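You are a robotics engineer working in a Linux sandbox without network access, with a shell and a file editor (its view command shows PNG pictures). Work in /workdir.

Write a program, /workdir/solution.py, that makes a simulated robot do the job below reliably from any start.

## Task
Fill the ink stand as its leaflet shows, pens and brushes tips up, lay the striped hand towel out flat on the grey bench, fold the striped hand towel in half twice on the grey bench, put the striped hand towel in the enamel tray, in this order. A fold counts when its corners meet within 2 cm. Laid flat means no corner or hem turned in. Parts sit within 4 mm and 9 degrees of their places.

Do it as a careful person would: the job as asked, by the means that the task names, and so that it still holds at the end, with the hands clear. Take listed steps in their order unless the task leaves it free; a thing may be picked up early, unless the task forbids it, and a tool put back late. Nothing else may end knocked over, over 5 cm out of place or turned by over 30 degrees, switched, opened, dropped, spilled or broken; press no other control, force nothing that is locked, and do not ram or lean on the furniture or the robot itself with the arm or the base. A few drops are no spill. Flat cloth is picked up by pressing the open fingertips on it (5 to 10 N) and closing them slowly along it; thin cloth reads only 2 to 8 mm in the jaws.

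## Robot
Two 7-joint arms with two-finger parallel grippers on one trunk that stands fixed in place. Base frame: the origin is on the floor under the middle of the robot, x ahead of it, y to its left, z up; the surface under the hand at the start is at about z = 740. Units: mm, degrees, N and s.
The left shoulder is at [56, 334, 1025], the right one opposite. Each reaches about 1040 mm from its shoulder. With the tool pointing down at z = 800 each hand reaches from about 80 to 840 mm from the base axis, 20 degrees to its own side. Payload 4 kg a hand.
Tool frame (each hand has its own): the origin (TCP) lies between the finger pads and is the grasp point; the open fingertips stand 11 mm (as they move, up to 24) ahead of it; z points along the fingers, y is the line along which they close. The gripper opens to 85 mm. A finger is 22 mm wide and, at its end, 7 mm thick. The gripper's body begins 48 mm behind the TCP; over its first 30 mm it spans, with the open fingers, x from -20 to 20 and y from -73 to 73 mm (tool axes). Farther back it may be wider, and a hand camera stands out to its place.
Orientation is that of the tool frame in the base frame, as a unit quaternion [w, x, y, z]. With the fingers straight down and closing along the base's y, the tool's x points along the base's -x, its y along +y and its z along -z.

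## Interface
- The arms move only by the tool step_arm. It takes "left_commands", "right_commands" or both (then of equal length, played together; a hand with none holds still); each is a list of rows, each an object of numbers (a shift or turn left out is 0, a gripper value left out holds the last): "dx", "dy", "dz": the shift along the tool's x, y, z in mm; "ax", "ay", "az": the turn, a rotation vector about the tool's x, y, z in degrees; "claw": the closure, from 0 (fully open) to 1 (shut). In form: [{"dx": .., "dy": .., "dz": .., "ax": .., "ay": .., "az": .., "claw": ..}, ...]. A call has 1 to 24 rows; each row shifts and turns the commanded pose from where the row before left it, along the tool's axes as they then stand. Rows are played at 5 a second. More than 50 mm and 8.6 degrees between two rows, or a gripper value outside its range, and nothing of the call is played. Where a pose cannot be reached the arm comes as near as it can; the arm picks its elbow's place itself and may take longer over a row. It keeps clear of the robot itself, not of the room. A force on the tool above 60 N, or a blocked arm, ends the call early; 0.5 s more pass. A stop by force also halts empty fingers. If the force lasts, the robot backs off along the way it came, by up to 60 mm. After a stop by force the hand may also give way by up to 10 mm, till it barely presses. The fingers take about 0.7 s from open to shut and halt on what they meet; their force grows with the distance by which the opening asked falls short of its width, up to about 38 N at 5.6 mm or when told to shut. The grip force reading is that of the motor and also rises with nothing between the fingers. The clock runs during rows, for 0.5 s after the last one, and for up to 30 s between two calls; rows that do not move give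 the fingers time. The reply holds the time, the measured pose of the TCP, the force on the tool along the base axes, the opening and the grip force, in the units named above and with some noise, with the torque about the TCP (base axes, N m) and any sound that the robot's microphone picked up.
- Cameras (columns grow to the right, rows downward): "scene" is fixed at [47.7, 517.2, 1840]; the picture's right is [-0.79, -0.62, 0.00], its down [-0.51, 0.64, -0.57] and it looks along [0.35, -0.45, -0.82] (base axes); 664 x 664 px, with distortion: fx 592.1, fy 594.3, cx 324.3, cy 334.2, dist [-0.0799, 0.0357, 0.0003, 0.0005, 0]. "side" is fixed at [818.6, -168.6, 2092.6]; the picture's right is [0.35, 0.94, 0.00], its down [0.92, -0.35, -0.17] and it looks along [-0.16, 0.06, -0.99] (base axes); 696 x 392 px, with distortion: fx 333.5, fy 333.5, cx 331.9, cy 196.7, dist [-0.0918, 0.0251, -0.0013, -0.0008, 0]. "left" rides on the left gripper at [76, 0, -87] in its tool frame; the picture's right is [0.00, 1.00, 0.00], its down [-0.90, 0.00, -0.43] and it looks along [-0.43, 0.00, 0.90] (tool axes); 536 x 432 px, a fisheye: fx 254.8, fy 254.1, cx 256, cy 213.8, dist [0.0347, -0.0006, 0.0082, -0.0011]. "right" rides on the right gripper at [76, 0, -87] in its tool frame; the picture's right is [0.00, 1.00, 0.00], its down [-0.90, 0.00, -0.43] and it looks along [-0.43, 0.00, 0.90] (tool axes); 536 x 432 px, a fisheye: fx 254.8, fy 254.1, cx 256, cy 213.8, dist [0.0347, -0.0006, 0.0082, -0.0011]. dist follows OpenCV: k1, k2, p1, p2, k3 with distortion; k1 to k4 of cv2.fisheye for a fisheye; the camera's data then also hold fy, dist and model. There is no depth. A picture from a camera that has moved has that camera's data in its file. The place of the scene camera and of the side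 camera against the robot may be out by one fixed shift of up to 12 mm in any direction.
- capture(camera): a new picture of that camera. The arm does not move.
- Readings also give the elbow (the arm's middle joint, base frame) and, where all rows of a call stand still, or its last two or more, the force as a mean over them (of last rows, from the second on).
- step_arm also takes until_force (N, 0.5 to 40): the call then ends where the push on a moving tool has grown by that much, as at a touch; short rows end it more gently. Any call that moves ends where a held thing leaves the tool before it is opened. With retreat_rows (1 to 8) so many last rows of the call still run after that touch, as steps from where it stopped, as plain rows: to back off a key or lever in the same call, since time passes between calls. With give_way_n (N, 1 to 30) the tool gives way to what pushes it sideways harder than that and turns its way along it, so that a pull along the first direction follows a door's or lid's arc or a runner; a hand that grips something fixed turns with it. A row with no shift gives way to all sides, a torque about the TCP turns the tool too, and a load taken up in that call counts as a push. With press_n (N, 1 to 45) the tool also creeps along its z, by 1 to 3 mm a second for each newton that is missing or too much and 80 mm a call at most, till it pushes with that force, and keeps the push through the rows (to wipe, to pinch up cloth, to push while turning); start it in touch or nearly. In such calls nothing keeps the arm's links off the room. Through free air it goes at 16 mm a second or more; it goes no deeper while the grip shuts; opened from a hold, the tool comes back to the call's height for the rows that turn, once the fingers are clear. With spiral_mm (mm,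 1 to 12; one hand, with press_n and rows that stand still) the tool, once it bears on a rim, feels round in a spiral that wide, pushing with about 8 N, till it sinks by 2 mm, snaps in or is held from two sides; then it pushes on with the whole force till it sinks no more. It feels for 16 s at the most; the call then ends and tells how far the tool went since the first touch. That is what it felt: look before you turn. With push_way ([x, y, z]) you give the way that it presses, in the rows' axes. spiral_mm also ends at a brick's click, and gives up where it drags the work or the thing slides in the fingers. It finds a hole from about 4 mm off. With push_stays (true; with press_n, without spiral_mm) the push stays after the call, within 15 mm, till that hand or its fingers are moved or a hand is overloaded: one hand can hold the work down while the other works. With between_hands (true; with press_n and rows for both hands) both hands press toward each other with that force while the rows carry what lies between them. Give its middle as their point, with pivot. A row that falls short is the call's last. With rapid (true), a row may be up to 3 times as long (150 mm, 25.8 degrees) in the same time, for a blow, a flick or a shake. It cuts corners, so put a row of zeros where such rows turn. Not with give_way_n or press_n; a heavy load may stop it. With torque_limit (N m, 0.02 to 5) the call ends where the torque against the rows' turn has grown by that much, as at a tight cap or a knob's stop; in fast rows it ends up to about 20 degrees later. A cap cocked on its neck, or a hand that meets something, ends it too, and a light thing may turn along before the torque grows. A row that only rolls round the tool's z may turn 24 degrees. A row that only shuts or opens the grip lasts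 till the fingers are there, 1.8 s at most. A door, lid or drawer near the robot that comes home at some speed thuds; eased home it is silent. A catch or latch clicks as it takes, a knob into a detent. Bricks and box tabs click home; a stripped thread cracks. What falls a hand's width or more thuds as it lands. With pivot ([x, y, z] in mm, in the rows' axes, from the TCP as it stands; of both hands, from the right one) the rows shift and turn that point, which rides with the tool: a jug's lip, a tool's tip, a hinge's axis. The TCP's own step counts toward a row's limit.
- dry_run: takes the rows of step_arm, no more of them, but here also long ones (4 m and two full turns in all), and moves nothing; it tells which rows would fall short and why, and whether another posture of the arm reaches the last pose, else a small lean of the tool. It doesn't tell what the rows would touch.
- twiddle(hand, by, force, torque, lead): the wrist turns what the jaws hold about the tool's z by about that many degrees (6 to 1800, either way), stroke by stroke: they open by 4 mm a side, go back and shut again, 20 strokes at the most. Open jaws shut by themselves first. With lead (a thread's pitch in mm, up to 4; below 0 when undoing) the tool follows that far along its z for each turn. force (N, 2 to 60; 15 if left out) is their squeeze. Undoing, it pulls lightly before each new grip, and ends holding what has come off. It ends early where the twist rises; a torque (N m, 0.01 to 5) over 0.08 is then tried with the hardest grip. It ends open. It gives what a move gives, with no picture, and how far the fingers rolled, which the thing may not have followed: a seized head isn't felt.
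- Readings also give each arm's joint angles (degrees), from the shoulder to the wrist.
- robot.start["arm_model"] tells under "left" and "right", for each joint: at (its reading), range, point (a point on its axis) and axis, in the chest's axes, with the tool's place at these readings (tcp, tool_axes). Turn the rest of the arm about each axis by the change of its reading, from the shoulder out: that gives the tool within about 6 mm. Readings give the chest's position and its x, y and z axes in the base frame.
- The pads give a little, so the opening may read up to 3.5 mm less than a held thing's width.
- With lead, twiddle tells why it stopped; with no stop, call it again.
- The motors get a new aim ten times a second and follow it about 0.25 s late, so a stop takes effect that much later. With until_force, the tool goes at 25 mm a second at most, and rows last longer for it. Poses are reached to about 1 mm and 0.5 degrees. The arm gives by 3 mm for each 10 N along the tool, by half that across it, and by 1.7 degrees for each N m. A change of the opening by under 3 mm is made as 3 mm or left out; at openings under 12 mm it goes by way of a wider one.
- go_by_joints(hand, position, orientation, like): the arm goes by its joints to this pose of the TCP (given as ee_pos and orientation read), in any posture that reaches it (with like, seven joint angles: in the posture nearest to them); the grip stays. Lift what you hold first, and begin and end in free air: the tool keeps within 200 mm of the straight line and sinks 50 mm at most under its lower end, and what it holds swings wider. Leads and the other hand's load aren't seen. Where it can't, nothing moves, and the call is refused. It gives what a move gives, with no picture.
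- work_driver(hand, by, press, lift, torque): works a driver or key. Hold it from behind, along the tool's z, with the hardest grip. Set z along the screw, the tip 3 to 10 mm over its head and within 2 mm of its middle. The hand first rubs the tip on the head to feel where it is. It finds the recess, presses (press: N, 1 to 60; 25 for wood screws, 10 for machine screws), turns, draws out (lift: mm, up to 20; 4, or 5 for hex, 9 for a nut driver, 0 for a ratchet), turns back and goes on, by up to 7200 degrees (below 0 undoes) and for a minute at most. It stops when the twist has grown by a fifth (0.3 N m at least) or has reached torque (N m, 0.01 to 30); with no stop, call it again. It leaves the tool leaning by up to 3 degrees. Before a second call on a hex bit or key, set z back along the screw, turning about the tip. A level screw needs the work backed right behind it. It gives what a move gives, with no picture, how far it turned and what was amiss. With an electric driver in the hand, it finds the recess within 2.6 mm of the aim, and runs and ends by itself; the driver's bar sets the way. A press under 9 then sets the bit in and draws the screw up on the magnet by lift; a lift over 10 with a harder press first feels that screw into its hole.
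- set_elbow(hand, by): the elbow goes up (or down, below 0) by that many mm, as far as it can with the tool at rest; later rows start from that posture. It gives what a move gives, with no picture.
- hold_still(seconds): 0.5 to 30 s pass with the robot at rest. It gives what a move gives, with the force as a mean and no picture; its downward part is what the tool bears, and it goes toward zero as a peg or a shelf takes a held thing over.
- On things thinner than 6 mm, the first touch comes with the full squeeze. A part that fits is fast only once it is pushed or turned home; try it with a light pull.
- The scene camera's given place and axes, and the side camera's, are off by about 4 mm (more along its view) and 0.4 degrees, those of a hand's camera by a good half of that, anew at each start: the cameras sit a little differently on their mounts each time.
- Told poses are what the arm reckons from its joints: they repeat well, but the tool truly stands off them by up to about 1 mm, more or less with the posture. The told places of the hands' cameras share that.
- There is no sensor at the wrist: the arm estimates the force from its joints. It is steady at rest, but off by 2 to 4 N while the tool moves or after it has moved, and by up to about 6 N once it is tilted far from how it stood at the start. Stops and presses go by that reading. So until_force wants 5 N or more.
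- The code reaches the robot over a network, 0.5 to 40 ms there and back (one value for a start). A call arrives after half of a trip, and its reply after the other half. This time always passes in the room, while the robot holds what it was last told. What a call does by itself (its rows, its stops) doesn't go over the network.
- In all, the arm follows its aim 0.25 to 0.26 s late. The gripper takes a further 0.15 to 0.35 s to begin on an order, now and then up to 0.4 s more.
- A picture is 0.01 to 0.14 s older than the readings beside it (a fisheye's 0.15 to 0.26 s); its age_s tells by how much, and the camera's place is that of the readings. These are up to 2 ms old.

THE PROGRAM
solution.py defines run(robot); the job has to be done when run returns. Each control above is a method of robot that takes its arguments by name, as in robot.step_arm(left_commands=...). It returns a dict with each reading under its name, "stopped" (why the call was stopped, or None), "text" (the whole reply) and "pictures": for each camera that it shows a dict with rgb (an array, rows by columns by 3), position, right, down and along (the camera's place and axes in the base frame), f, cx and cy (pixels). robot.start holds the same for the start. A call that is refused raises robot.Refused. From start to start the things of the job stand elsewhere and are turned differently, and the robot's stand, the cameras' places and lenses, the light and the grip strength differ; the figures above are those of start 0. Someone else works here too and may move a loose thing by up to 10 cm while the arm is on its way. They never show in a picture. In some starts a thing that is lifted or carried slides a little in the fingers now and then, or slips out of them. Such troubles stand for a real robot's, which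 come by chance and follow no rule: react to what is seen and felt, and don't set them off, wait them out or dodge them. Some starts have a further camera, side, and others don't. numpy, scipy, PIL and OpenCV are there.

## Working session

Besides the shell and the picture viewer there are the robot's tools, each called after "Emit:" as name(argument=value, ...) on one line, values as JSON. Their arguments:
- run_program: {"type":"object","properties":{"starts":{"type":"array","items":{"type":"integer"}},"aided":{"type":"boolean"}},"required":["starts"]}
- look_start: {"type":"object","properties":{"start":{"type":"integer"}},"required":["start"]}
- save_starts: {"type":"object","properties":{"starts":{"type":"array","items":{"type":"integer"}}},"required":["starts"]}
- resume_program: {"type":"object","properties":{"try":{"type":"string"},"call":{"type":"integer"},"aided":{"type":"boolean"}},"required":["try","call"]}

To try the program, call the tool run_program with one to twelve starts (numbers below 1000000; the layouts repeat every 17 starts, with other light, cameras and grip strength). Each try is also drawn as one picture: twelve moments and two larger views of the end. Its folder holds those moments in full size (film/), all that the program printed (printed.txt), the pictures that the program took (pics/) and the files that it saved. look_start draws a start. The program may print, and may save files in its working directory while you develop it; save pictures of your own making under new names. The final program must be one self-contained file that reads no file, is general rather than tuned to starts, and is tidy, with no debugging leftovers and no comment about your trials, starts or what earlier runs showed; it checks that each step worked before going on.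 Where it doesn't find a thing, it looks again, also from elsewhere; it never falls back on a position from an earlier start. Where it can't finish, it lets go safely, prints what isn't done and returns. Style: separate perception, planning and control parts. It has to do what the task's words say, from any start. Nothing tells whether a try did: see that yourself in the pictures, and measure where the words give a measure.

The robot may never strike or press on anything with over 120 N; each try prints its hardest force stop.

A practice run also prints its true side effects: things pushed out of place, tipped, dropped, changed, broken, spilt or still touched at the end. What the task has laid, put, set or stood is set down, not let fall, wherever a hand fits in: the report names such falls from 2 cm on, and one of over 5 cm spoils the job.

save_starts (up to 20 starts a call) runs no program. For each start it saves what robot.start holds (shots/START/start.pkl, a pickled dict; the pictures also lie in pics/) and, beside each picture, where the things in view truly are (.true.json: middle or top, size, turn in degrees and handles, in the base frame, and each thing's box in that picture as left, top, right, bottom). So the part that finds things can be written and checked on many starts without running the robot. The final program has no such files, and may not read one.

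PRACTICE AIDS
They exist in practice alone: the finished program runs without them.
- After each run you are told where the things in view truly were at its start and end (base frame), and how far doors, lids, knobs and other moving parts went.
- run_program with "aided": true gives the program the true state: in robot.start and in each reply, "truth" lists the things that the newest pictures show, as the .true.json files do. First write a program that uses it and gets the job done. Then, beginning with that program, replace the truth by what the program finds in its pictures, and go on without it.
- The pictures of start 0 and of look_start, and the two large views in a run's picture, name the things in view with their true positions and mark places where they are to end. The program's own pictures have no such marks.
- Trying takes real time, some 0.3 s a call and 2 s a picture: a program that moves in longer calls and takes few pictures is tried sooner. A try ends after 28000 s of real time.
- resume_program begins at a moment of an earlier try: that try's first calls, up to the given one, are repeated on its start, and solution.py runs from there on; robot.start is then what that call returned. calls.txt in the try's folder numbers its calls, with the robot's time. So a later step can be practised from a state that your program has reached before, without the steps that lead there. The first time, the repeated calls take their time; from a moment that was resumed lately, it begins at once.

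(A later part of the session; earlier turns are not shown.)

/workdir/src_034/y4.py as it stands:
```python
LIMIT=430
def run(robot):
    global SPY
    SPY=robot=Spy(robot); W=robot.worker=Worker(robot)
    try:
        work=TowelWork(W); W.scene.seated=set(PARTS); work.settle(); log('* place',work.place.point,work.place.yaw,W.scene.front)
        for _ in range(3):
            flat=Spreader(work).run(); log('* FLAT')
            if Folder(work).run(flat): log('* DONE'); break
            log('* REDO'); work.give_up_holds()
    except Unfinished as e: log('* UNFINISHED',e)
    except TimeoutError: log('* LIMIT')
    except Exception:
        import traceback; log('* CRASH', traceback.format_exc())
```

```bash
cd /workdir; cat src/c2_towel.py; cat src/e1_work.py
```

```text
# --------------------------------------------------------------------------------------
# Planning: the towel
# --------------------------------------------------------------------------------------

HEM_OPENING, HEM_DEPTH, HEM_OFFSET = 44.0, 27.0, 13.0
LONG_SPAN = TOWEL_LENGTH - 2 * HEM_OFFSET
PAST_EDGE, EDGE_CLEARANCE, EDGE_LEAN = 20.0, 45.0, 32.0
TAIL_OVERHANG, TAIL_LEAN = 35.0, 42.0


def tip_pose(point, facing, lean=(0.0, 0.0)):
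    """The tool pose that has the closed fingertips at a point."""
    axes = tool_axes(facing, lean)
    return Pose(np.asarray(point, float) - axes[:, 2] * FINGER_REACH, axes)


def tip_of(pose):
    return pose.place(UP * FINGER_REACH)


def flat_place(relief, scene):
    """The frame of the open towel on the bench, x along its stripes, with the most room for it and the fingers."""
    shares = np.linspace(-0.5, 0.5, 15)
    sides = [(grid([-0.5], shares), 9.0), (grid([0.5], shares), 30.0), (grid(shares, [-0.5, 0.5]), 14.0)]
    rim = np.vstack([points for points, _ in sides]) * [TOWEL_WIDTH, TOWEL_LENGTH]
    wanted = np.concatenate([np.full(len(points), room) for points, room in sides])
    middles = grid(scene.front + TOWEL_WIDTH / 2 + np.arange(4.0, 90.0, 3.0), scene.stand.point[1] + np.arange(-150.0, 200.0, 4.0))
    best = None
    for yaw in np.arange(-16.0, 16.1, 2.0):
        spare = relief.plan.values(relief.room, middles[:, None] + rim @ turn_z(yaw)[:2, :2].T) - wanted
        scores = -np.log(np.exp(-spare / 6.0).sum(1)) * 6.0 - 0.15 * abs(yaw)
        if best is None or scores.max() > best[0]:
            best = scores.max(), level_frame(middles[scores.argmax()], BENCH_Z, yaw)
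    return best[1]


@dataclass
class Hold:
    """A pinch on the towel: where the tool presses, and how it shifts while the jaws close."""
    hand: str
    tool: Pose
    opening: float
    shift: np.ndarray
    camera_inward: bool = True
    corner: Corner = None
    tilt: float = 0.0

    def pose(self, frame, x, y, height, lean=(0.0, 0.0)):
        """The tool over a point of a frame with its jaws closing along x; y, also of the lean, is towards the hand's own side."""
        side = SIDE[self.hand]
        axes = frame.axes @ turn([0.0, lean[0], 0.0]) @ tool_axes(-90.0 * side * (1.0 if self.camera_inward else -1.0), (0.0, side * (lean[1] + self.tilt)))
        return Pose(frame.place([x, y * side, height]) - axes[:, 2] * FINGER_REACH, axes)

    def near_pose(self, frame, x, y, height, lean=0.0):
        """Close to the robot the wrist has to lean ahead: as little as will do."""
        poses = [self.pose(frame, x, y, height, (more, 0.0)) for more in np.arange(lean, max(lean, 44.0) + 1.0, 2.0)]
        return next((pose for pose in poses if reachable(self.hand, pose.shifted([-6.0, 0.0, 0.0]), 180.0)), poses[-1])


def pinch_pose(hand, point, facing, opening, relief, scene):
    """A tool with both open fingertips just over the ground, leaning only about the line of its jaws; None if there is none."""
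    floor = scene.floor_under(point)
    for tilt in (0.0, 7.0, -7.0, 14.0, -14.0, 21.0, -21.0):
        tool = tip_pose(at(point - way(facing) * 0.3 * tilt, floor + 5.0 + 0.2 * abs(tilt)), facing, way(facing) * tilt)
        fingers = tool.place(box_points((-4, -opening / 2 - 5, FINGER_REACH), (4, opening / 2 + 5, FINGER_REACH)))
        if reachable(hand, tool, 130.0) and fingers[:, 0].min() > scene.front and relief.clearance(tool, hand_points(opening + 2.0)) > 2.0:
            return tool
    return None


def corner_holds(hand, corner, relief, scene):
    """At a corner, closing across its long hem. Where little of it lies free, the outer finger sweeps it up from the bench."""
    depth, shift = (HEM_DEPTH, 0.0) if corner.free > 46.0 else (HEM_DEPTH - 13.0, HEM_OPENING / 2)
    point, holds = corner.inside(HEM_OFFSET, depth), []
    for inward in (True, False):
        tool = pinch_pose(hand, point, heading(corner.long * (1.0 if inward else -1.0)), HEM_OPENING, relief, scene)
        if tool is not None:
            holds.append(Hold(hand, tool, HEM_OPENING, corner.short * shift, inward, corner))
    return holds


def plain_holds(hand, point, relief, scene):
    """From above on whatever lies there, with the jaws turned any way."""
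    pointing = heading(at(point, 0.0) - shoulder(hand))
    tools = [pinch_pose(hand, point, pointing + turned, HEM_OPENING, relief, scene) for turned in (0.0, 45.0, -45.0, 90.0, -90.0)]
    return [Hold(hand, tool, HEM_OPENING, np.zeros(2)) for tool in tools if tool is not None][:1]


def sliding_poses(hand, start, goal, facing, relief):
    """Closed fingertips over two points of the bench, turned alike and as near to `facing` as may be; None if there are none."""
    for lean in (0.0, 10.0, 20.0):
        for turned in (0.0, 45.0, -45.0, 90.0, -90.0, 135.0, -135.0, 180.0):
            poses = [tip_pose(at(point, BENCH_Z + 6.0), facing + turned, (lean, 0.0)) for point in (start, goal)]
            if all(reachable(hand, pose, 130.0) and relief.clearance(pose, hand_points(0.0)) > 2.0 for pose in poses):
                return poses
    return None


def sweeping_poses(hand, corner, facing, relief):
    """From the towel out over a corner, as far as there is room."""
    choices = (sliding_poses(hand, corner.inside(55.0, 55.0), corner.inside(end, end), facing, relief) for end in (-4.0, 4.0, 12.0))
    return next((poses for poses in choices if poses is not None), None)


def hands_apart(first, second):
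    """The least distance between two hands at these tool poses."""
    points = hand_points(HEM_OPENING)
    return float(np.linalg.norm(first.place(points)[:, None] - second.place(points), axis=-1).min())


def raise_route(hold, place, tool):
    """Up from where the tool is, till the towel hangs free from one hand."""
    start = place.local(tip_of(tool))
    return [hold.pose(place, 0.4 * start[0], 0.5 * start[1] * SIDE[hold.hand], 230.0, (0.0, 10.0)),
            hold.pose(place, -5.0, -190.0, 465.0, (0.0, 30.0))]


def draw_route(hold, place):
    """Down towards the hand's own side, so that the towel trails out on the bench."""
    return [hold.pose(place, -5.0, -170.0, 400.0, (0.0, 30.0)), hold.pose(place, 10.0, 255.0, 62.0, (0.0, 10.0))]


def hang_pose(hold, place, span):
    return hold.pose(place, -20.0, span / 2, 285.0, (12.0, 0.0))


def diagonal_route(hold, place, span, away):
    """Lay what hangs between the hands on the bench, going away from the robot or towards it."""
    if not away:
        return [hold.pose(place, TOWEL_WIDTH / 2, span / 2, 235.0, (5.0, 0.0)), hold.near_pose(place, -100.0, span / 2, 36.0)]
    return [hold.pose(place, -TOWEL_WIDTH / 2 - 35.0, span / 2, 255.0, (22.0, 0.0)),
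            hold.pose(place, -TOWEL_WIDTH / 2 - 25.0, span / 2, 212.0, (22.0, 0.0)),
            hold.pose(place, 50.0, span / 2, 58.0, (8.0, 0.0)),
            hold.pose(place, 95.0, span / 2, 36.0, (5.0, 0.0))]


def edge_route(hold, edge, span):
    """From the far side, past a place to look from, to just beyond the bench's front edge."""
    top, end = hold.pose(edge, TOWEL_WIDTH + 22.0, span / 2, 255.0, (5.0, 0.0)), hold.near_pose(edge, -PAST_EDGE, span / 2, 14.0)
    return [top, line_of(hold.hand, top, end, 3)[1], end]


@dataclass
class Drape:
    """How to lift the towel by one edge or crease and lay it down again, drawn out along the x of `end`.

    `start` and `end` are frames with their origin between the hands, which are `span` apart along y; `length` hangs
    below them. Given the bench's `front`, the lower hem is sunk beyond that edge and drawn over it, so that it cannot tuck under.
    """
    start: Pose
    end: Pose
    span: float
    length: float
    lean: float
    front: float = None

    OPENING = 22.0

    def low(self, hold):
        """The height of the fingertips' middle when the lower one is just over the ground."""
        return 4.0 + (self.OPENING / 2 + 7.0) * np.sin(np.radians(self.lean)) + 0.1 * abs(hold.tilt)

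    def route(self, hold):
        half, low, clear = self.span / 2, self.low(hold), self.length + 42.0
        if self.front is None:
            base, lean = self.end.shifted(-self.end.axes[:, 0] * self.length), self.lean / 2
            arc = [(-12.0, clear), (10.0, self.length), *(way(angle) * self.length for angle in (65.0, 35.0))]
        else:
            base, lean, radius = level_frame((self.front, self.end.point[1]), BENCH_Z, 0.0), EDGE_LEAN, 0.75 * self.length - 22.0
            arc = [(-EDGE_CLEARANCE, clear), (-EDGE_CLEARANCE, radius), (0.0, radius), *(way(angle) * radius for angle in (60.0, 35.0))]
        shift, swing = base.place([arc[0][0], 0.0, 0.0]) - self.start.point, wrap(base.yaw - self.start.yaw)
        turning = [hold.pose(level_frame(self.start.point + shift * share, BENCH_Z, self.start.yaw + swing * share), 0.0, half, clear, (lean * share, 0.0))
                   for share in (0.0, 0.25, 0.5, 0.75)]
        return [*turning, *(hold.pose(base, x, half, height, (lean, 0.0)) for x, height in arc),
                hold.pose(self.end, -20.0, half, low + 14.0, (self.lean, 0.0)), hold.pose(self.end, 0.0, half, low, (self.lean, 0.0))]

    def retreat(self, hold):
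        """Off the cloth along the fingers without lifting it, then up."""
        ahead, up = np.sin(np.radians(self.lean)) * 36.0, np.cos(np.radians(self.lean)) * 24.0
        return [hold.pose(self.end, ahead, self.span / 2, self.low(hold) + up, (0.8 * self.lean, 0.0)),
                hold.pose(self.end, 1.2 * ahead, self.span / 2, self.low(hold) + 75.0, (0.5 * self.lean, 0.0))]

    def spare(self, holds, relief):
        """The room that the hands have at the end, in mm; far below 0 if it is out of reach."""
        body = hand_points(self.OPENING)
        body = body[body[:, 2] < 0.0]
        return min(relief.clearance(pose, body) if reachable(hold.hand, pose, 135.0) else -500.0
                   for hold in holds for pose in self.route(hold)[-2:] + self.retreat(hold))


def best_drape(plans, holds, relief):
    """The first of these plans that leaves the hands room, or else the least cramped."""
    return max(plans, key=lambda plan: min(6.0, plan.spare(holds, relief)))


def crease_holds(crease, span, opening, relief):
    """Both hands on a crease that is to be, the left at its near end, with their wrists tilted clear of each other and of things."""
    body = hand_points(opening)
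    body = body[body[:, 2] < 0.0]

    def hold_at(hand, tilt):
        hold = Hold(hand, None, opening, np.zeros(2), hand == "left", None, tilt)
        hold.tool = hold.pose(crease, 0.0, span / 2, 5.0 + 0.1 * abs(tilt))
        return hold

    def merit(holds):
        room = min(relief.clearance(hold.tool, body) if reachable(hold.hand, hold.tool) else -500.0 for hold in holds)
        return min(room, hands_apart(*(hold.tool for hold in holds)) - 18.0, 8.0) - 0.05 * sum(abs(hold.tilt) for hold in holds)

    return max(([hold_at("left", left), hold_at("right", right)] for left in (0.0, 7.0, 14.0, 21.0) for right in (0.0, 7.0, -7.0, -14.0)), key=merit)


def packet_side(relief, front, place):
    """The y at which the folded towel has room by the front edge, and the right hand reaches it best from there."""
    sides = np.arange(max(place.point[1], -55.0), place.point[1] - 1.0, -6.0)
    rims = [grid(front + np.arange(40.0, 161.0, 20.0), side + np.array([-0.25, 0.25]) * TOWEL_LENGTH) for side in sides]
    return max(zip(sides, rims), key=lambda entry: min(14.0, relief.plan.values(relief.room, entry[1]).min()))[0]


def pushing_poses(packet, front):
    """The open fingertips on the bench behind the folded towel, and where they have pushed its tail over the front edge."""
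    start = packet.frame.place([packet.depth / 2 + 24.0, 0.0, 25.0])
    return Pose(start, tool_axes(packet.frame.yaw)), Pose(np.array([front + TOWEL_WIDTH / 2 - TAIL_OVERHANG + 9.0, start[1], start[2]]), tool_axes(0.0))


def tail_route(hold, edge):
    """In front of the bench one finger dips under the overhanging tail and lifts it; then the other closes on it."""
    def lower_tip(x, z, opening):
        short = hold.pose(edge, x, 0.0, z, (-TAIL_LEAN, 0.0))
        across = np.array([np.cos(np.radians(TAIL_LEAN)), 0.0, np.sin(np.radians(TAIL_LEAN))])
        return short.shifted(across * opening / 2 + short.axes[:, 2] * 13.0 * (opening / 85.0) ** 3)

    return [lower_tip(x, z, hold.opening) for x, z in ((-55.0, 30.0), (-50.0, -34.0), (-7.0, -34.0), (-5.0, 5.0))] + [lower_tip(-1.0, 7.0, 0.0)]
class Unfinished(Exception):
    """A step of the job could not be done."""


class Worker:
    """Looking and moving about over the bench, for all steps of the job."""

    PARKED = {"left": Pose(np.array([380.0, 490.0, 1080.0]), tool_axes(-20.0)),
              "right": Pose(np.array([420.0, -390.0, 1080.0]), tool_axes(15.0))}

    def __init__(self, robot):
        self.hands = Hands(robot)
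        self.mount_error = {hand: np.zeros(6) for hand in HANDS}
        self.bench_tone = {hand: None for hand in HANDS}
        self.scene = None

    def look(self, hand):
        """A picture is a little older than its readings, so the arm first comes to rest."""
        hands = self.hands
        hands.rest()
        view = View(hands.picture(hand), hands.pose(hand), hands.opening(hand), self.mount_error[hand], self.bench_tone[hand])
        if self.bench_tone[hand] is None:
            self.bench_tone[hand] = view.bench_tone
        return view

    def reach(self, hand, goal, relief, load=None, opening=None, then=()):
        """Go up as far as the things on the way ask for, across, and down; tell whether the hand arrived.

        Where that, or the poses to come in `then`, would strain the arm, it crosses by its joints into a better posture.
        """
        hands, arm, start = self.hands, self.hands.arms[hand], self.hands.aim[hand]
        points = hand_points(85.0) if load is None else np.vstack([hand_points(40.0), load])
        level = crossing_level(hand, start, goal, relief, points)
        waypoints = [pose.at_height(level) for pose in (start, goal) if pose.point[2] < level] + [goal]
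        strain = arm.strain(hands.joints(hand), path_through(hand, [start, *waypoints, *then]), relief.wall)
        route = swing_route(hand, arm, hands.joints(hand), start, [goal, *then], level, relief, points) if strain > 0.0 else None
        if strain > 0: note("strain", hand, strain, route and route[3], route and route[2])
        if route is not None and route[3] < strain - 2.0:
            leaving, arrival, joints, _ = route
            if leaving.point[2] > start.point[2] + 1.0:
                hands.move(hand, leaving)
            hands.swing(hand, arrival, joints)
            if distance(hands.aim[hand].point, goal.point) < 10.0 and angle_between(hands.aim[hand].axes[:, 2], goal.axes[:, 2]) < 5.0:
                waypoints = [goal]
            else:
                waypoints = [hands.aim[hand].at_height(max(level, hands.aim[hand].point[2])), goal.at_height(max(level, goal.point[2])), goal]
        if len(waypoints) > 1 and strain > 0.0 and hands.move(hand, *waypoints[:-1], opening=opening):
            return False
        return hands.move(hand, *waypoints[-1 if strain > 0.0 else 0:], opening=opening) is None

    def make_way_for(self, hand, relief):
        other = "left" if hand == "right" else "right"
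        if np.linalg.norm(self.hands.aim[other].point - self.PARKED[other].point) > 20.0:
            self.reach(other, self.PARKED[other], relief)

    def travel(self, hand, goal, relief, load=None, opening=None, then=()):
        """Move one hand with the other out of its way."""
        self.make_way_for(hand, relief)
        return self.reach(hand, goal, relief, load, opening, then)

    def look_down(self, hand, point, height, relief, **options):
        pose = viewpoint(hand, relief, point, height, **options)
        if pose is None:
            return None
        load = options.get("load")
        self.travel(hand, pose, relief, load, opening=85.0 if load is None else None)
        return self.look(hand)

    def survey(self, aside=0.0):
        """Look over the whole bench from three places; `aside` shifts them for another try."""
        relief = Relief(self.scene)
        left, right, middle = (camera_above(hand, (x + 0.4 * aside, y + aside), 440.0, 0.0, 15.0)
                               for hand, x, y in (("left", 480.0, 280.0), ("right", 480.0, -350.0), ("right", 490.0, -70.0)))
        self.reach("right", right, relief, opening=85.0)
        self.reach("left", left, relief, opening=85.0)
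        views = [self.look("left"), self.look("right")]
        self.travel("right", middle, relief)
        views.append(self.look("right"))
        self.scene = read_scene(views, self.scene)

    def pinch(self, tools, opening, inward=None):
        """Press the open fingertips on the cloth and close them slowly; tell whether every hand has hold of it.

        `inward` gives for each hand a level shift, made while the jaws close.
        """
        hands, rows = self.hands, int(opening / 6.0) + 1
        hands.follow({hand: [tool] for hand, tool in tools.items()}, until_force=10.0)
        hands.stay(tools, 5, press_n=9.0)
        shares = np.arange(1, rows + 1) / rows
        paths = {hand: [hands.aim[hand].shifted(at(inward[hand], 0.0) * share if inward else 0.0) for share in shares] for hand in tools}
        hands.play(paths, opening * (1.0 - shares), press_n=9.0)
        if max(hands.opening(hand) for hand in tools) > 4.5:
            hands.stay(tools, 4, opening=0.0, press_n=3.0)
        hands.follow({hand: [hands.aim[hand].shifted(UP * 12.0)] for hand in tools})
        hands.forget_press(tools)
        return all(0.5 < hands.opening(hand) < 18.0 for hand in tools)
```

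```bash
cd /workdir; cat src/a_head.py src/d_hands.py src/z_log.py src/y4.py src/y5.py; cat mk.sh lg.sh
```

```text
"""Fill the ink stand, then flatten the towel, fold it twice and put it in the tray.

The file has four parts: geometry, perception (pictures to poses), planning (poses to
hand poses) and control (the arms, and the steps of the job with their checks).
Units are mm, degrees and N, in the robot's base frame.
"""
from dataclasses import dataclass, field

import cv2
import numpy as np
from scipy import ndimage
from scipy.optimize import least_squares, minimize
from scipy.spatial.transform import Rotation

# --------------------------------------------------------------------------------------
# Geometry
# --------------------------------------------------------------------------------------

BENCH_Z = 740.0
HANDS = ("left", "right")
SIDE = {"left": 1.0, "right": -1.0}
CAMERA_MOUNT = np.array([76.0, 0.0, -87.0])
FINGER_REACH = 24.0
UP = np.array([0.0, 0.0, 1.0])


def unit(vector):
    vector = np.asarray(vector, float)
    return vector / (np.linalg.norm(vector) + 1e-12)


def heading(vector):
    return float(np.degrees(np.arctan2(vector[1], vector[0])))


def angle_between(a, b):
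    return float(np.degrees(np.arccos(np.clip(unit(a) @ unit(b), -1.0, 1.0))))


def way(angle):
    """The level unit vector with this heading."""
    return np.array([np.cos(np.radians(angle)), np.sin(np.radians(angle))])


def wrap(angle, period=360.0, middle=0.0):
    return (angle - middle + period / 2) % period - period / 2 + middle


def turn(vector):
    """The matrix of a rotation vector given in degrees."""
    return Rotation.from_rotvec(vector, degrees=True).as_matrix()


def turn_z(angle):
    return turn([0.0, 0.0, angle])


def at(xy, z):
    return np.array([xy[0], xy[1], z], float)


def distance(a, b):
    """Level distance between two points."""
    return float(np.hypot(a[0] - b[0], a[1] - b[1]))


def tool_axes(facing, lean=(0.0, 0.0)):
    """Tool axes with the camera at heading `facing` and the wrist leaning towards `lean`."""
    return turn([-lean[1], lean[0], 0.0]) @ turn_z(facing) @ np.diag([1.0, -1.0, -1.0])


def facing_and_lean(hand, axes):
    """The inverse of tool_axes, with the facing inside the range of that hand's wrist."""
    back = -axes[:, 2]
    lean = unit(back[:2]) * np.degrees(np.arccos(np.clip(back[2], -1.0, 1.0)))
    facing = heading(turn([lean[1], -lean[0], 0.0]) @ axes[:, 0])
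    return np.array([wrap(facing, middle=-45.0 * SIDE[hand]), *lean])


@dataclass
class Pose:
    """A frame: of a tool, or of a thing."""
    point: np.ndarray
    axes: np.ndarray

    def place(self, local):
        return np.asarray(local, float) @ self.axes.T + self.point

    def local(self, points):
        return (np.asarray(points, float) - self.point) @ self.axes

    def shifted(self, shift):
        return Pose(self.point + np.asarray(shift, float), self.axes)

    def at_height(self, z):
        return Pose(at(self.point, z), self.axes)

    @property
    def yaw(self):
        return heading(self.axes[:, 0])


# --------------------------------------------------------------------------------------
# Control: the arms
# --------------------------------------------------------------------------------------

class Hands:
    """Plays paths of tool poses on the arms and keeps track of the commanded poses."""

    ROWS_PER_CALL = 24

    def __init__(self, robot):
        self.robot = robot
        self.reading = robot.start
        self.arms = {hand: Arm(robot.start, hand) for hand in HANDS}
        self.aim = {hand: self.pose(hand) for hand in HANDS}

    def pose(self, hand):
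        w, x, y, z = self.reading[hand + "_orientation"]
        return Pose(np.array(self.reading[hand + "_ee_pos"], float), Rotation.from_quat([x, y, z, w]).as_matrix())

    def joints(self, hand):
        return np.array(self.reading[hand + "_joint angles"], float)

    def opening(self, hand):
        return float(self.reading[hand + "_gripper_width"])

    def force(self, hand):
        return np.array(self.reading[hand + "_wrist_force"], float)

    def picture(self, camera):
        return self.robot.capture(camera=camera)["pictures"][camera]

    def rest(self, seconds=0.5):
        self.reading = {**self.reading, **self.robot.hold_still(seconds=seconds)}

    def forget_press(self, hands):
        """After a press the commanded pose is not known; in free air it is the measured one."""
        for hand in hands:
            self.aim[hand] = Pose(self.pose(hand).point, self.aim[hand].axes)

    def swing(self, hand, goal, joints):
        """Go by the joints into a posture, in as many parts as keep each near a straight line."""
        arm, first = self.arms[hand], self.joints(hand)
        bulge = np.linalg.norm(arm.links((first + joints) / 2)[0].point - (self.aim[hand].point + goal.point) / 2)
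        parts = 1 + int(np.sqrt(bulge / 95.0))
        for part in range(1, parts + 1):
            like = first + (joints - first) * part / parts
            pose = goal if part == parts else arm.links(like)[0]
            x, y, z, w = Rotation.from_matrix(pose.axes).as_quat().tolist()
            try:
                reply = self.robot.go_by_joints(hand=hand, position=pose.point.tolist(), orientation=[w, x, y, z], like=like.tolist())
            except self.robot.Refused:
                continue
            self.reading = {**self.reading, **reply}
            self.aim[hand] = self.pose(hand)
            if reply["stopped"]:
                return

    def play(self, paths, openings=None, **options):
        """Play one pose per row for each hand in `paths`; return why it stopped, or None."""
        length = len(next(iter(paths.values())))
        for first in range(0, length, self.ROWS_PER_CALL):
            commands = {}
            for hand, path in paths.items():
                rows = []
                for index in range(first, min(length, first + self.ROWS_PER_CALL)):
                    last, pose = self.aim[hand], path[index]
                    swing = Rotation.from_matrix(last.axes.T @ pose.axes).as_rotvec(degrees=True)
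                    row = dict(zip(("dx", "dy", "dz", "ax", "ay", "az"), map(float, [*last.local(pose.point), *swing])))
                    if openings is not None:
                        row["claw"] = float(np.clip(1.0 - openings[index] / 85.0, 0.0, 1.0))
                    rows.append(row)
                    self.aim[hand] = pose
                commands[hand + "_commands"] = rows
            self.reading = self.robot.step_arm(**commands, **options)
            stopped = self.reading["stopped"] or ("out of reach" if "out of reach" in self.reading["text"] else None)
            for hand in paths:
                if stopped:
                    self.aim[hand] = self.pose(hand)
                elif "press_n" in options:
                    self.aim[hand] = Pose(self.pose(hand).point, self.aim[hand].axes)
            if stopped:
                return stopped
        return None

    def follow(self, routes, step=45.0, opening=None, **options):
        """Go through waypoints in straight lines; the hands pass theirs at the same time."""
        paths = {hand: [] for hand in routes}
        last = dict(self.aim)
        for waypoints in zip(*routes.values()):
            goals = dict(zip(routes, waypoints))
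            rows = max(rows_needed(hand, last[hand], goals[hand], step) for hand in routes)
            for hand in routes:
                paths[hand] += line_of(hand, last[hand], goals[hand], rows)
            last.update(goals)
        length = len(next(iter(paths.values())))
        return self.play(paths, None if opening is None else [opening] * length, **options)

    def move(self, hand, *waypoints, **options):
        return self.follow({hand: waypoints}, **options)

    def stay(self, hands, rows, opening=None, **options):
        paths = {hand: [self.aim[hand]] * rows for hand in hands}
        return self.play(paths, None if opening is None else [opening] * rows, **options)


import sys as _sys, os as _os, re as _re, pickle as _pickle, time as _time
np.set_printoptions(precision=1, suppress=True, linewidth=220)
_logf = open('log.txt', 'w', buffering=1)
_print = print
def log(*a): _print(*a, file=_logf)
try: RUN, START = [int(a) for a in _re.findall(r'\d+', _os.path.basename(_os.getcwd()))[:2]]
except Exception: RUN = START = 0
LIMIT = 700
class Spy:
    def __init__(s, robot):
        if 'arm_model' not in robot.start: robot.start.update({k: v for k, v in _pickle.load(open('/workdir/shots/%d/start.pkl' % (START % 17), 'rb')).items() if k in ('arm_model',)})
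        s.r = robot; s.start = robot.start; s.Refused = robot.Refused; s.n = 0; s.T = {}; s.last = robot.start; s.note(robot.start); s.t0 = _time.time()
    def note(s, o):
        for t in o.get('truth') or []: s.T[t['name']] = t
    def step_arm(s, **k):
        if s.last['t'] - s.start['t'] > LIMIT: raise TimeoutError('limit')
        o = s.r.step_arm(**k); s.n += 1; s.note(o); s.last = o
        opt = {a: (np.round(np.asarray(b, float), 2).tolist()) for a, b in k.items() if not a.endswith('_commands')}
        for h in HANDS:
            if h + '_commands' in k:
                ex = [l[:110] for l in o['text'].split('\n') if ('out of reach' in l or 'first touch' in l or 'sound' in l or 'short' in l or 'clear of' in l)]
                el = o[h + '_elbow']; s.wall = s.T['grey bench']['top'][1] - 590 if 'grey bench' in s.T else -9999
                if el[2] < 1000 or el[1] < s.wall + 130: ex.append('ELBOW %s' % el)
                log('  #%d t%.0f %s' % (s.n, o['t'], h[0].upper()), len(k[h + '_commands']), np.array(o[h + '_ee_pos']), 'w%.1f' % o[h + '_gripper_width'], 'F', np.array(o[h + '_wrist_force']), opt or '', (o['stopped'] or '')[8:90], *ex)
        return o
    def capture(s, camera):
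        o = s.r.capture(camera=camera); s.n += 1; s.note(o)
        rec = {k: v for k, v in s.last.items() if k.endswith(('_pos', '_orientation', '_width', 'angles'))}
        rec['truth'] = o.get('truth'); rec['tag'] = _sys._getframe(3).f_code.co_name + '<' + _sys._getframe(4).f_code.co_name; W = getattr(s, 'worker', None)
        if W and camera in HANDS: rec['mount'] = W.mount_error[camera]; rec['bench'] = W.bench_tone[camera]
        _pickle.dump(rec, open('cap%03d.pkl' % s.n, 'wb'))
        log('  #%d cap' % s.n, camera, rec['tag'], 'wall %.0f' % (_time.time() - s.t0))
        return o
    def __getattr__(s, n):
        f = getattr(s.r, n)
        def g(**k):
            try: o = f(**k)
            except s.Refused as e: log('* REFUSED', n, str(e)[:300]); raise
            s.n += 1; s.note(o); s.last = {**s.last, **o}
            if n != 'hold_still': log('  #%d t%.0f' % (s.n, o.get('t', 0)), n, k.get('hand'), np.array(k.get('like', [])), np.array(o.get('%s_joint angles' % k.get('hand'), [])), o.get('stopped'))
            return o
        return g

def note(what, *a):
    T = SPY.T; out = []; part = None
    if sys_caller() in ('TowelWork', 'Spreader', 'Folder'): return towel_note(what, *a)
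    for x in a:
        if isinstance(x, Part): part = x; out.append(x.colour)
        elif isinstance(x, Pose):
            t = T.get(part.name if part else 'ink stand')
            c = x.place(UP * part.shape.height / 2) if part else x.point - UP * 13
            out.append('%s yaw %.1f tilt %.0f' % (c, x.yaw, tilt_of(x)))
            if t: out.append('ERR %s %.1f' % (c - t['centre'], wrap(x.yaw - t['yaw'], 90)))
        elif isinstance(x, np.ndarray): out.append(np.array2string(x, precision=2))
        elif isinstance(x, float): out.append('%.2f' % x)
        else: out.append(x)
    if what == 'examine': out.append('c%.2f' % getattr(fit_part, 'miss', 0))
    if part and what in ('touch', 'spiral', 'seated', 'not seated', 'sight') and part.name in T and 'ink stand' in T:
        t, st = T[part.name], T['ink stand']; F = level_frame(st['centre'], SEAT_Z + part.shape.height / 2, st['yaw'] + 90)
        out.append('TRUE off %s yaw %d tilt %d stand %s %s' % (F.local(t['centre']) - at(part.seat, 0), t['yaw'] - st['yaw'], t['tilt'], st['centre'][:2], st['yaw']))
    log('*', what, *out)

def sys_caller(): return type(_sys._getframe(2).f_locals.get('self')).__name__
def towel_note(what, *a):
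    t = SPY.T.get('striped hand towel', {}); c = np.array(t.get('own_corners', np.zeros((4, 3))), float); out = []
    for x in a:
        if isinstance(x, Cloth):
            out.append('area %.2f' % (x.area / TOWEL_LENGTH / TOWEL_WIDTH)); cl = x
        elif isinstance(x, list) and x and isinstance(x[0], Corner):
            for k in x[:5]:
                d = np.linalg.norm(c[:, :2] - k.point, axis=1); i = d.argmin()
                if k.score > 0.4: out.append('%s%.2f h%.0f f%.0f %s' % ('S' if k.striped else 'C', k.score, k.height, k.free, 'c%d:%.0f' % (i, d[i]) if d[i] < 25 else 'FALSE'))
        elif isinstance(x, Pose): out.append('%s %.1f' % (x.point[:2], x.yaw))
        elif isinstance(x, float): out.append('%.1f' % x)
        else: out.append(x)
    if what in ('inspect', 'fold seen', 'trail'):
        im = draw_cloth(cl, a[2] if what == 'inspect' else [], c); cv2.imwrite('i%03d.jpg' % SPY.n, im[..., ::-1])
    if what.startswith('fold'): out.append('meet %s' % np.array([np.linalg.norm(c[i] - c[j]) for i, j in ((0, 3), (1, 2), (0, 1), (2, 3), (0, 2), (1, 3))]).astype(int))
    if what in ('released', 'slid') or what.startswith('fold'): out.append('x %s' % (c[:, 0] - SPY.worker.scene.front).astype(int))
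    if what == 'took':
        for h in a[0]:
            d = np.linalg.norm(c - tip_of(SPY.worker.hands.pose(h)), axis=1); out.append('%s->c%d:%.0f' % (h[0], d.argmin(), d.min()))
    log('*', '#%d t%.0f' % (SPY.n, SPY.last['t']), what, *out, '| open', t.get('lies_open'), 'top %.0f' % (t.get('top_z', 0) - 740), 'z', (c[:, 2] - 740).astype(int))
def draw_cloth(C, corners, truth):
    t = C.plan.tones; g = t[..., 0] - (t[..., 1] + t[..., 2]) / 3
    im = np.ascontiguousarray(np.uint8(np.clip(np.exp(np.stack([g + t[..., 1], g, g + t[..., 2]], -1)) * 125, 0, 255))); P = C.plan; q = lambda p: tuple(int(round(a)) for a in P.cells(p))
    for p in C.outline()[::3]: im[q(p)[1], q(p)[0]] = (255, 255, 0)
    corners = [c for c in corners if c.score > 0.4]
    for c in corners:
        col = (255, 0, 0) if c.striped else (0, 200, 0)
        cv2.line(im, q(c.point), q(c.point + c.long * 40), col, 1); cv2.line(im, q(c.point), q(c.point + c.short * 20), col, 1)
    for i, p in enumerate(truth): cv2.circle(im, q(C.view.on_level(C.view.project(np.array(p)), P.z)), 5, [(255, 0, 0), (0, 160, 0), (255, 0, 255), (0, 0, 0)][i], 2)
    im = np.ascontiguousarray(im[::-1, ::-1]); H, W = im.shape[:2]
    for c in corners: u, v = q(c.point); cv2.putText(im, '%d h%d' % (c.score * 100, c.height), (W - u + 5, H - v - 5), 0, 0.55, (255, 255, 0), 1)
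    im = np.ascontiguousarray(im[40:-40, 60:-60]); cv2.putText(im, '%d #%d' % (START, SPY.n), (5, 20), 0, 0.7, (255, 255, 255), 2)
    return im
LIMIT=430; INSET=19.; OPEN2=50.
def run(robot):
    global SPY
    SPY=robot=Spy(robot); W=robot.worker=Worker(robot)
    try:
        work=TowelWork(W); W.scene.seated=set(PARTS); work.settle(); log('* place',work.place.point,work.place.yaw,W.scene.front)
        for _ in range(3):
            flat=Spreader(work).run(); log('* FLAT')
            if Folder(work).run(flat): log('* DONE'); break
            log('* REDO'); work.give_up_holds()
    except Unfinished as e: log('* UNFINISHED',e)
    except TimeoutError: log('* LIMIT')
    except Exception:
        import traceback; log('* CRASH', traceback.format_exc())
LIMIT=400
V=eval(open('/workdir/var.txt').read())
def corners(): return np.array(SPY.T['striped hand towel']['own_corners'], float)
def tell(what, F):
    c=corners(); L=F.local(c); t=SPY.T['striped hand towel']
    log('*', what, 'w%.1f'%SPY.last['right_gripper_width'], 'tip', F.local(tip_of(SPY.worker.hands.pose('right'))).round().astype(int), ' '.join(str(p.round().astype(int)) for p in L), 'meet', np.array([np.linalg.norm(c[i]-c[j]) for i,j in ((0,3),(1,2),(0,1),(2,3),(0,2),(1,3))]).astype(int), 'top %d'%(t['top_z']-740), t['lies_open'])
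def snap(name, cam='left'):
    SPY.worker.hands.rest(); o=SPY.r.capture(camera=cam); SPY.n+=1; cv2.imwrite(name+'.jpg', o['pictures'][cam]['rgb'][...,::-1])
def begin(robot):
    global SPY
    SPY=robot=Spy(robot); W=robot.worker=Worker(robot); f='/workdir/v/scene%d.pkl'%START
    import pickle
    if _os.path.exists(f):
        d,W.bench_tone=pickle.load(open(f,'rb'))
        def back(v):
            if isinstance(v,tuple) and v and v[0]=='Pose': return Pose(*v[1:])
            if isinstance(v,tuple) and v and v[0]=='Plan': p=Plan.__new__(Plan); p.__dict__=v[1]; return p
            return v
        W.scene=Scene(**{k:back(v) for k,v in d.items()})
    else:
        W.survey(); d={k:(('Pose',v.point,v.axes) if isinstance(v,Pose) else ('Plan',v.__dict__) if isinstance(v,Plan) else v) for k,v in W.scene.__dict__.items() if k not in ('spots','seated')}
        pickle.dump((d,W.bench_tone),open(f,'wb'))
    W.scene.seated=set(PARTS); return W, TowelWork(W)
def run(robot):
    try: experiment(robot)
    except Exception:
        import traceback; log('* CRASH', traceback.format_exc())
def experiment(robot):
    global CREASE_OPENING
    W,work=begin(robot); H=W.hands; scene=W.scene; log('*',V); globals().update(V.get('g',{}))
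    F=Folder(work); c=corners(); G=level_frame((scene.front,work.place.point[1]),BENCH_Z,0.)
    strip,l,w=F.outline(c.mean(0)[:2]+[60,0],90.); tell('strip',strip)
    def lens():
        c=corners(); return np.array([np.linalg.norm(c[0]-c[1]),np.linalg.norm(c[3]-c[2])])
    first=True
    for along,opening,press,inset in V['tests']:
        CREASE_OPENING=opening
        c=corners(); hem=strip.local(c)[:,1].mean()
        crease=level_frame(strip.place([along,hem-inset-CREASE_SPAN/2,0]),BENCH_Z,strip.yaw)
        holds=crease_holds(crease,work.solid); tools={h.hand:h.tool for h in holds}
        if first:
            for h in holds[::-1]: W.reach(h.hand,h.tool.shifted(UP*60),Relief(scene),opening=opening,then=[h.tool])
        else: H.follow({h:[t.shifted(UP*30)] for h,t in tools.items()},opening=opening)
        first=False; a=lens()
        H.follow({h:[t] for h,t in tools.items()},until_force=10.); H.stay(tools,5,press_n=press); rows=int(opening/6)+1
        H.play({h:[H.aim[h]]*rows for h in tools},opening*(1-np.arange(1,rows+1)/rows),press_n=press)
        if max(H.opening(h) for h in tools)>4.5: H.stay(tools,4,opening=0.,press_n=3.)
        b=lens(); w1=H.opening('left'),H.opening('right'); low={h:H.aim[h] for h in tools}
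        H.follow({h:[H.aim[h].shifted(UP*12)] for h in tools}); H.forget_press(tools); c2=lens()
        log('* TEST',(along,opening,press,inset),'len',a,'gather',a-b,'lifted',a-c2,'w',w1,(H.opening('left'),H.opening('right')))
        H.follow({h:[t] for h,t in tools.items()},until_force=8.); H.stay(tools,4,press_n=press)
        H.play({h:[H.aim[h]]*rows for h in tools},opening*(np.arange(1,rows+1)/rows),press_n=press)
        H.follow({h:[H.aim[h].shifted(UP*35)] for h in tools}); H.forget_press(tools); tell('after',strip)
#!/bin/bash
cd /workdir; o="src/a_head.py $(ls src/[bc][0-9]*.py) src/d_hands.py $(ls src/e[0-9]*.py)"; for f in "$@"; do o="$o src/$f.py"; done; cat $o > solution.py; python3 -m py_compile solution.py
#!/bin/bash
# lg.sh run [start] : starred log lines
for d in /workdir/runs/$1_start${2:-*}; do echo "== $(basename $d)"; grep -A${A:-0} '^\*' $d/log.txt | grep -v '^--' | grep -v "strain\|${X:-zzzz}" | cut -c1-${W:-185}; done
```

```bash
cd /workdir; cat src/b4_towel.py; ls runs | tail -20; sed -n 1,60p runs/035_start32/calls.txt | cut -c1-150
```

```text
# --------------------------------------------------------------------------------------
# Perception: the towel
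# --------------------------------------------------------------------------------------

TOWEL_LENGTH, TOWEL_WIDTH = 354.0, 256.0
STRIPE_PERIOD, STRIPE_WIDTH = 44.4, 8.0
CLOTH_Z = BENCH_Z + 1.5


@dataclass
class Corner:
    """A corner of the towel with the ways of its two hems. Stripes run along the short hem; at one end one lies on it."""
    point: np.ndarray
    long: np.ndarray
    short: np.ndarray
    striped: bool
    score: float
    height: float = 0.0
    free: float = 0.0

    def inside(self, along_long, along_short):
        return self.point + self.long * along_long + self.short * along_short


def grid(first, second):
    return np.stack(np.meshgrid(first, second), -1).reshape(-1, 2).astype(float)


class Cloth:
    """The towel as it shows in one view, seen from above at the level where it lies."""

    def __init__(self, view, scene, middle, level=CLOTH_Z, tray=False):
        self.view = view
        self.plan = plan = Plan([view], middle - [240.0, 330.0], middle + [240.0, 330.0], level, 1.0)
        light, red, blue = np.moveaxis(plan.tones, -1, 0)
        self.stripe = np.clip((blue - red - 0.08) / 0.3, 0.0, 1.0) * (red < 0.0) * (blue + red < 0.2)
        cream = np.maximum((red - blue - 0.03) / 0.08, (light - 0.06) / 0.14) * (red < 0.14) * (blue > -0.17) * (light > -0.7)
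        self.cover = np.clip(np.maximum(cream, 2.0 * self.stripe), 0.0, 1.0)
        other = ~plan.seen | (plan.xy[..., 0] < scene.front - 14.0)
        if scene.tray is not None and not tray:
            other |= plan.inside(footprint(scene.tray, TRAY_SIZE + 16.0))
        if scene.stand is not None:
            other |= plan.inside(footprint(scene.stand, STAND_SIZE + 2.0))
        other |= scene.resample(scene.behind, plan)
        pieces = blobs(opened(closed((self.cover > 0.5) & ~other, 3), 3), 2500)
        self.mask = max(pieces, key=lambda piece: self.stripe[piece].sum(), default=np.zeros_like(other))
        self.mask = ndimage.binary_fill_holes(self.mask)
        self.cover = np.where(shrunk(self.mask, 3), 1.0, self.cover * grown(self.mask, 4)).astype(np.float32)
        self.hidden = grown(other, 2)

    @property
    def area(self):
        return self.plan.area(self.mask)

    def covered(self, points):
        """The share of these points that the towel covers, of those that are in view."""
        seen = self.plan.values(self.hidden, points) < 0.5
        return float((self.plan.values(self.mask, points)[seen] > 0.5).sum() / max(1, seen.sum()))

    def outline(self):
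        contours, _ = cv2.findContours(self.mask.astype(np.uint8), cv2.RETR_EXTERNAL, cv2.CHAIN_APPROX_NONE)
        return self.plan.points(max(contours, key=len)[:, 0]) if contours else np.zeros((0, 2))

    def tips(self):
        """Points a little inside the ends that stick out farthest, and last the middle."""
        core = self.plan.xy[shrunk(self.mask, 13)]
        if len(core) == 0:
            return []
        middle, tips = core.mean(0), []
        ends = [core[np.argmax(core @ way(angle))] for angle in range(0, 360, 15)]
        for end in sorted(ends, key=lambda end: -distance(end, middle)):
            if all(distance(end, tip) > 50.0 for tip in tips):
                tips.append(end)
        return tips + [core[np.linalg.norm(core - middle, axis=1).argmin()]]

    def corner_scores(self, points, longs, shorts, striped):
        """How well bare bench, cloth and stripes lie around each of these would-be corners, from 0 to 1."""
        def mean(image, offsets):
            return self.plan.values(image, points[:, None] + offsets[:, :1] * longs[:, None] + offsets[:, 1:] * shorts[:, None]).mean(1)

        along, across = np.arange(2.0, 31.0, 4.0), np.arange(4.0, 27.0, 5.0)
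        first = 0.0 if striped else STRIPE_PERIOD - STRIPE_WIDTH
        bare = 1.0 - np.maximum(self.cover, 0.5 * self.hidden)
        score = mean(bare, grid(along, [-2.5, -6.0])) * mean(bare, grid([-2.5, -6.0], along))
        score *= mean(self.cover, grid(along, [2.0, 5.0])) * mean(self.cover, grid([2.0, 5.0], along))
        score *= 1.0 - mean(self.stripe, grid(np.arange(13.0 if striped else 4.0, 31.0, 3.0), across))
        return score * (0.35 + 0.65 * mean(self.stripe, grid([first + 2.5, first + 5.5], across)))

    def free_hem(self, corner):
        """How far from a corner its short hem runs along bare bench, with no other layer over it."""
        along = np.arange(6.0, 80.0, 2.0)
        first = 0.0 if corner.striped else STRIPE_PERIOD - STRIPE_WIDTH

        def most(image, offsets):
            return np.max([self.plan.values(image, corner.inside(offset, along[:, None])) for offset in offsets], 0)

        clear = (most(1.0 - self.cover, (-4.0, -8.0, -12.0)) > 0.5) & (most(self.stripe, first + np.arange(-6.0, 15.0, 3.0)) > 0.4)
        return float(along[np.argmin(np.r_[clear[:-1], False])])

    def best_corner(self, point, inward, reach, swing, kinds):
        """The likeliest corner near a point, with its bisector near the heading `inward`."""
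        best = None
        for step, turn_step in ((2.0, 5.0), (0.7, 1.7)):
            steps, angles = np.arange(-reach, reach + 0.1, step), inward + np.arange(-swing, swing + 0.1, turn_step)
            points = np.repeat(point + grid(steps, steps), len(angles), 0)
            angles = np.tile(angles, len(steps) ** 2)
            for striped, sense in kinds:
                longs, shorts = way(angles - 45.0 * sense).T, way(angles + 45.0 * sense).T
                scores = self.corner_scores(points, longs, shorts, striped)
                index = scores.argmax()
                if best is None or scores[index] > best.score:
                    best = Corner(points[index], longs[index], shorts[index], striped, float(scores[index]))
            point, inward, reach, swing, kinds = best.point, heading(best.long + best.short), 1.4, 3.4, [kind_of(best)]
        return best

    def corners(self, least=0.25):
        """The corners that lie free on the bench, the clearest first."""
        outline, found = self.outline(), []
        before, after = np.roll(outline, 16, 0) - outline, np.roll(outline, -16, 0) - outline
        bend = (before * after).sum(1) / (np.linalg.norm(before, axis=1) * np.linalg.norm(after, axis=1) + 1e-6)
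        convex = self.plan.values(self.mask, outline + (before + after) / 4) > 0.5 if len(outline) else []
        for index in np.flatnonzero((bend > -0.62) & (bend == ndimage.maximum_filter1d(bend, 21, mode="wrap")) & convex):
            inward = heading(unit(before[index]) + unit(after[index]))
            corner = self.best_corner(outline[index] - way(inward), inward, 6.0, 20.0, [(striped, sense) for striped in (True, False) for sense in (1, -1)])
            if corner.score > least and all(distance(corner.point, other.point) > 12.0 for other in found):
                found.append(corner)
        return sorted(found, key=lambda corner: -corner.score)


def kind_of(corner):
    return corner.striped, int(np.sign(wrap(heading(corner.short) - heading(corner.long))))


def seen_twice(first, second, corner):
    """The corner where two views agree on it: one that stands off the bench shows at different places in them."""
    near, far = first.view.camera.point, second.view.camera.point
    best = None
    for height in np.arange(0.0, 56.0, 5.0):
        point = near + (at(corner.point, CLOTH_Z) - near) * (1.0 - height / (near[2] - CLOTH_Z))
        shown = far + (point - far) * (far[2] - CLOTH_Z) / (far[2] - point[2])
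        other = second.best_corner(shown[:2], heading(corner.long + corner.short), 2.0, 5.0, [kind_of(corner)])
        if best is None or other.score > best.score:
            best = other
    rays = np.array([near - at(corner.point, CLOTH_Z), far - at(best.point, CLOTH_Z)])
    slopes = rays[:, :2] / rays[:, 2:]
    height = float(np.clip((best.point - corner.point) @ (slopes[0] - slopes[1]) / np.sum((slopes[0] - slopes[1]) ** 2), 0.0, 60.0))
    point = corner.point + slopes[0] * height if height > 9.0 else (corner.point + best.point) / 2
    return Corner(point, corner.long, corner.short, corner.striped, (corner.score + best.score) / 2, height, first.free_hem(corner))


def corner_of(frame, x, y):
    """The corner of an open towel on the side x, y (each 1 or -1) of its frame, which has x along the stripes."""
    point = frame.place([x * TOWEL_WIDTH / 2, y * TOWEL_LENGTH / 2, 0.0])[:2]
    return Corner(point, -y * frame.axes[:2, 1], -x * frame.axes[:2, 0], False, 1.0, 0.0, 78.0)


def open_frame(cloth, corners):
    """If the towel lies open but for a corner or so: its frame, and the sides of the corners that do not lie out."""
    corners = [corner for corner in corners if corner.score > 0.55 and corner.height < 20.0]
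    middles = [corner.inside(TOWEL_LENGTH / 2, TOWEL_WIDTH / 2) for corner in corners]
    corners = max(([corner for corner, other in zip(corners, middles) if distance(middle, other) < 35.0] for middle in middles), key=len, default=[])
    if not corners or cloth.area < 0.45 * TOWEL_LENGTH * TOWEL_WIDTH:
        return None, []
    points = np.array([corner.point for corner in corners])
    rough = level_frame(corners[0].inside(TOWEL_LENGTH / 2, TOWEL_WIDTH / 2), BENCH_Z, wrap(heading(corners[0].short), 180.0))
    sides = np.sign(rough.local(np.c_[points, np.zeros(len(points))])[:, :2])

    def misses(guess):
        placed = guess[:2] + sides * [TOWEL_WIDTH / 2, TOWEL_LENGTH / 2] @ turn_z(guess[2])[:2, :2].T
        return np.r_[(placed - points).ravel(), 0.2 * (guess[2] - rough.yaw)]

    fit = least_squares(misses, [*rough.point[:2], rough.yaw], loss="soft_l1", f_scale=3.0)
    frame = level_frame(fit.x[:2], BENCH_Z, fit.x[2])
    inside = grid(np.linspace(-0.48, 0.48, 20) * TOWEL_WIDTH, np.linspace(-0.48, 0.48, 28) * TOWEL_LENGTH)
    if cloth.covered(frame.point[:2] + inside @ frame.axes[:2, :2].T) < 0.95:
        return None, []
    found = {tuple(side) for side, miss in zip(sides, fit.fun[:-1].reshape(-1, 2)) if np.linalg.norm(miss) < 8.5}
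    return frame, [(x, y) for x in (1, -1) for y in (1, -1) if (x, y) not in found]


@dataclass
class Folded:
    """The outline of the folded towel: a frame with x across its long side, its size, and how much of that it fills."""
    frame: Pose
    breadth: float
    depth: float
    filled: float

    @classmethod
    def of(cls, cloth):
        if not cloth.mask.any():
            return None
        middle, angle, breadth, depth = cloth.plan.rectangle(cloth.mask)
        return cls(level_frame(middle, BENCH_Z, wrap(angle - 90.0, 180.0)), breadth, depth, cloth.area / (breadth * depth))

    def measures(self, breadth, depth, spare):
        """Whether it has about this size: layers that miss each other make it larger."""
        return -10.0 < self.breadth - breadth < spare and -10.0 < self.depth - depth < spare and self.filled > 0.86 and abs(self.frame.yaw) < 25.0


def lies_in_tray(cloth, tray):
    """Whether the stripes show inside the tray alone, on a patch the size of the folded towel."""
    stripes = opened((cloth.stripe > 0.6) & cloth.mask, 1)
    if cloth.plan.area(stripes) < 2.0 * STRIPE_WIDTH * TOWEL_WIDTH / 2:
        return False
    _, _, length, width = cloth.plan.rectangle(stripes)
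    outside = stripes & ~cloth.plan.inside(footprint(tray, TRAY_SIZE))
    return bool(cloth.plan.area(outside) < 60.0 and length < 200.0 and width < 160.0)


def corner_merit(corner):
    """How sure a pinch there is to take this corner and nothing else."""
    return corner.score + min(corner.free, 50.0) / 100.0
023_start63
024_start11
024_start12
024_start15
024_start28
024_start29
024_start32
024_start45
024_start46
025_start32
026_start32
027_start32
028_start32
029_start32
030_start32
031_start32
032_start32
033_start46
034_start46
035_start32
1 5.4 s step_arm
2 10.7 s step_arm
3 11.7 s hold_still
4 11.8 s capture
5 12.8 s hold_still
6 12.8 s capture
7 14.5 s step_arm
8 17.1 s step_arm
9 18.2 s hold_still
10 18.2 s capture
11 21.8 s step_arm
12 22.8 s hold_still
13 22.8 s capture
14 24.7 s step_arm
15 25.7 s hold_still
16 25.7 s capture
17 31.3 s step_arm
18 34.0 s step_arm
19 35.5 s step_arm
20 37.6 s step_arm
21 38.9 s step_arm
22 43.5 s step_arm
23 51.8 s step_arm
24 56.5 s step_arm
25 60.2 s step_arm
26 61.2 s hold_still
27 61.2 s capture
28 62.3 s step_arm
29 63.3 s hold_still
30 63.3 s capture
31 69.0 s go_by_joints
32 70.4 s step_arm
33 72.3 s step_arm
34 73.8 s step_arm
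35 82.5 s step_arm
36 84.4 s step_arm
37 85.1 s step_arm
38 88.4 s step_arm
39 89.4 s hold_still
40 91.9 s step_arm
41 92.7 s step_arm
42 96.7 s step_arm
43 100.8 s step_arm
44 101.8 s hold_still
45 101.8 s capture
46 103.0 s hold_still
47 103.0 s capture
48 104.8 s step_arm
49 106.8 s step_arm
50 108.0 s step_arm
51 109.5 s step_arm
52 110.8 s step_arm
53 112.3 s step_arm
54 113.6 s step_arm
55 116.1 s step_arm
56 117.0 s step_arm
57 120.2 s step_arm
58 123.6 s step_arm
59 124.6 s hold_still
60 124.6 s capture
```

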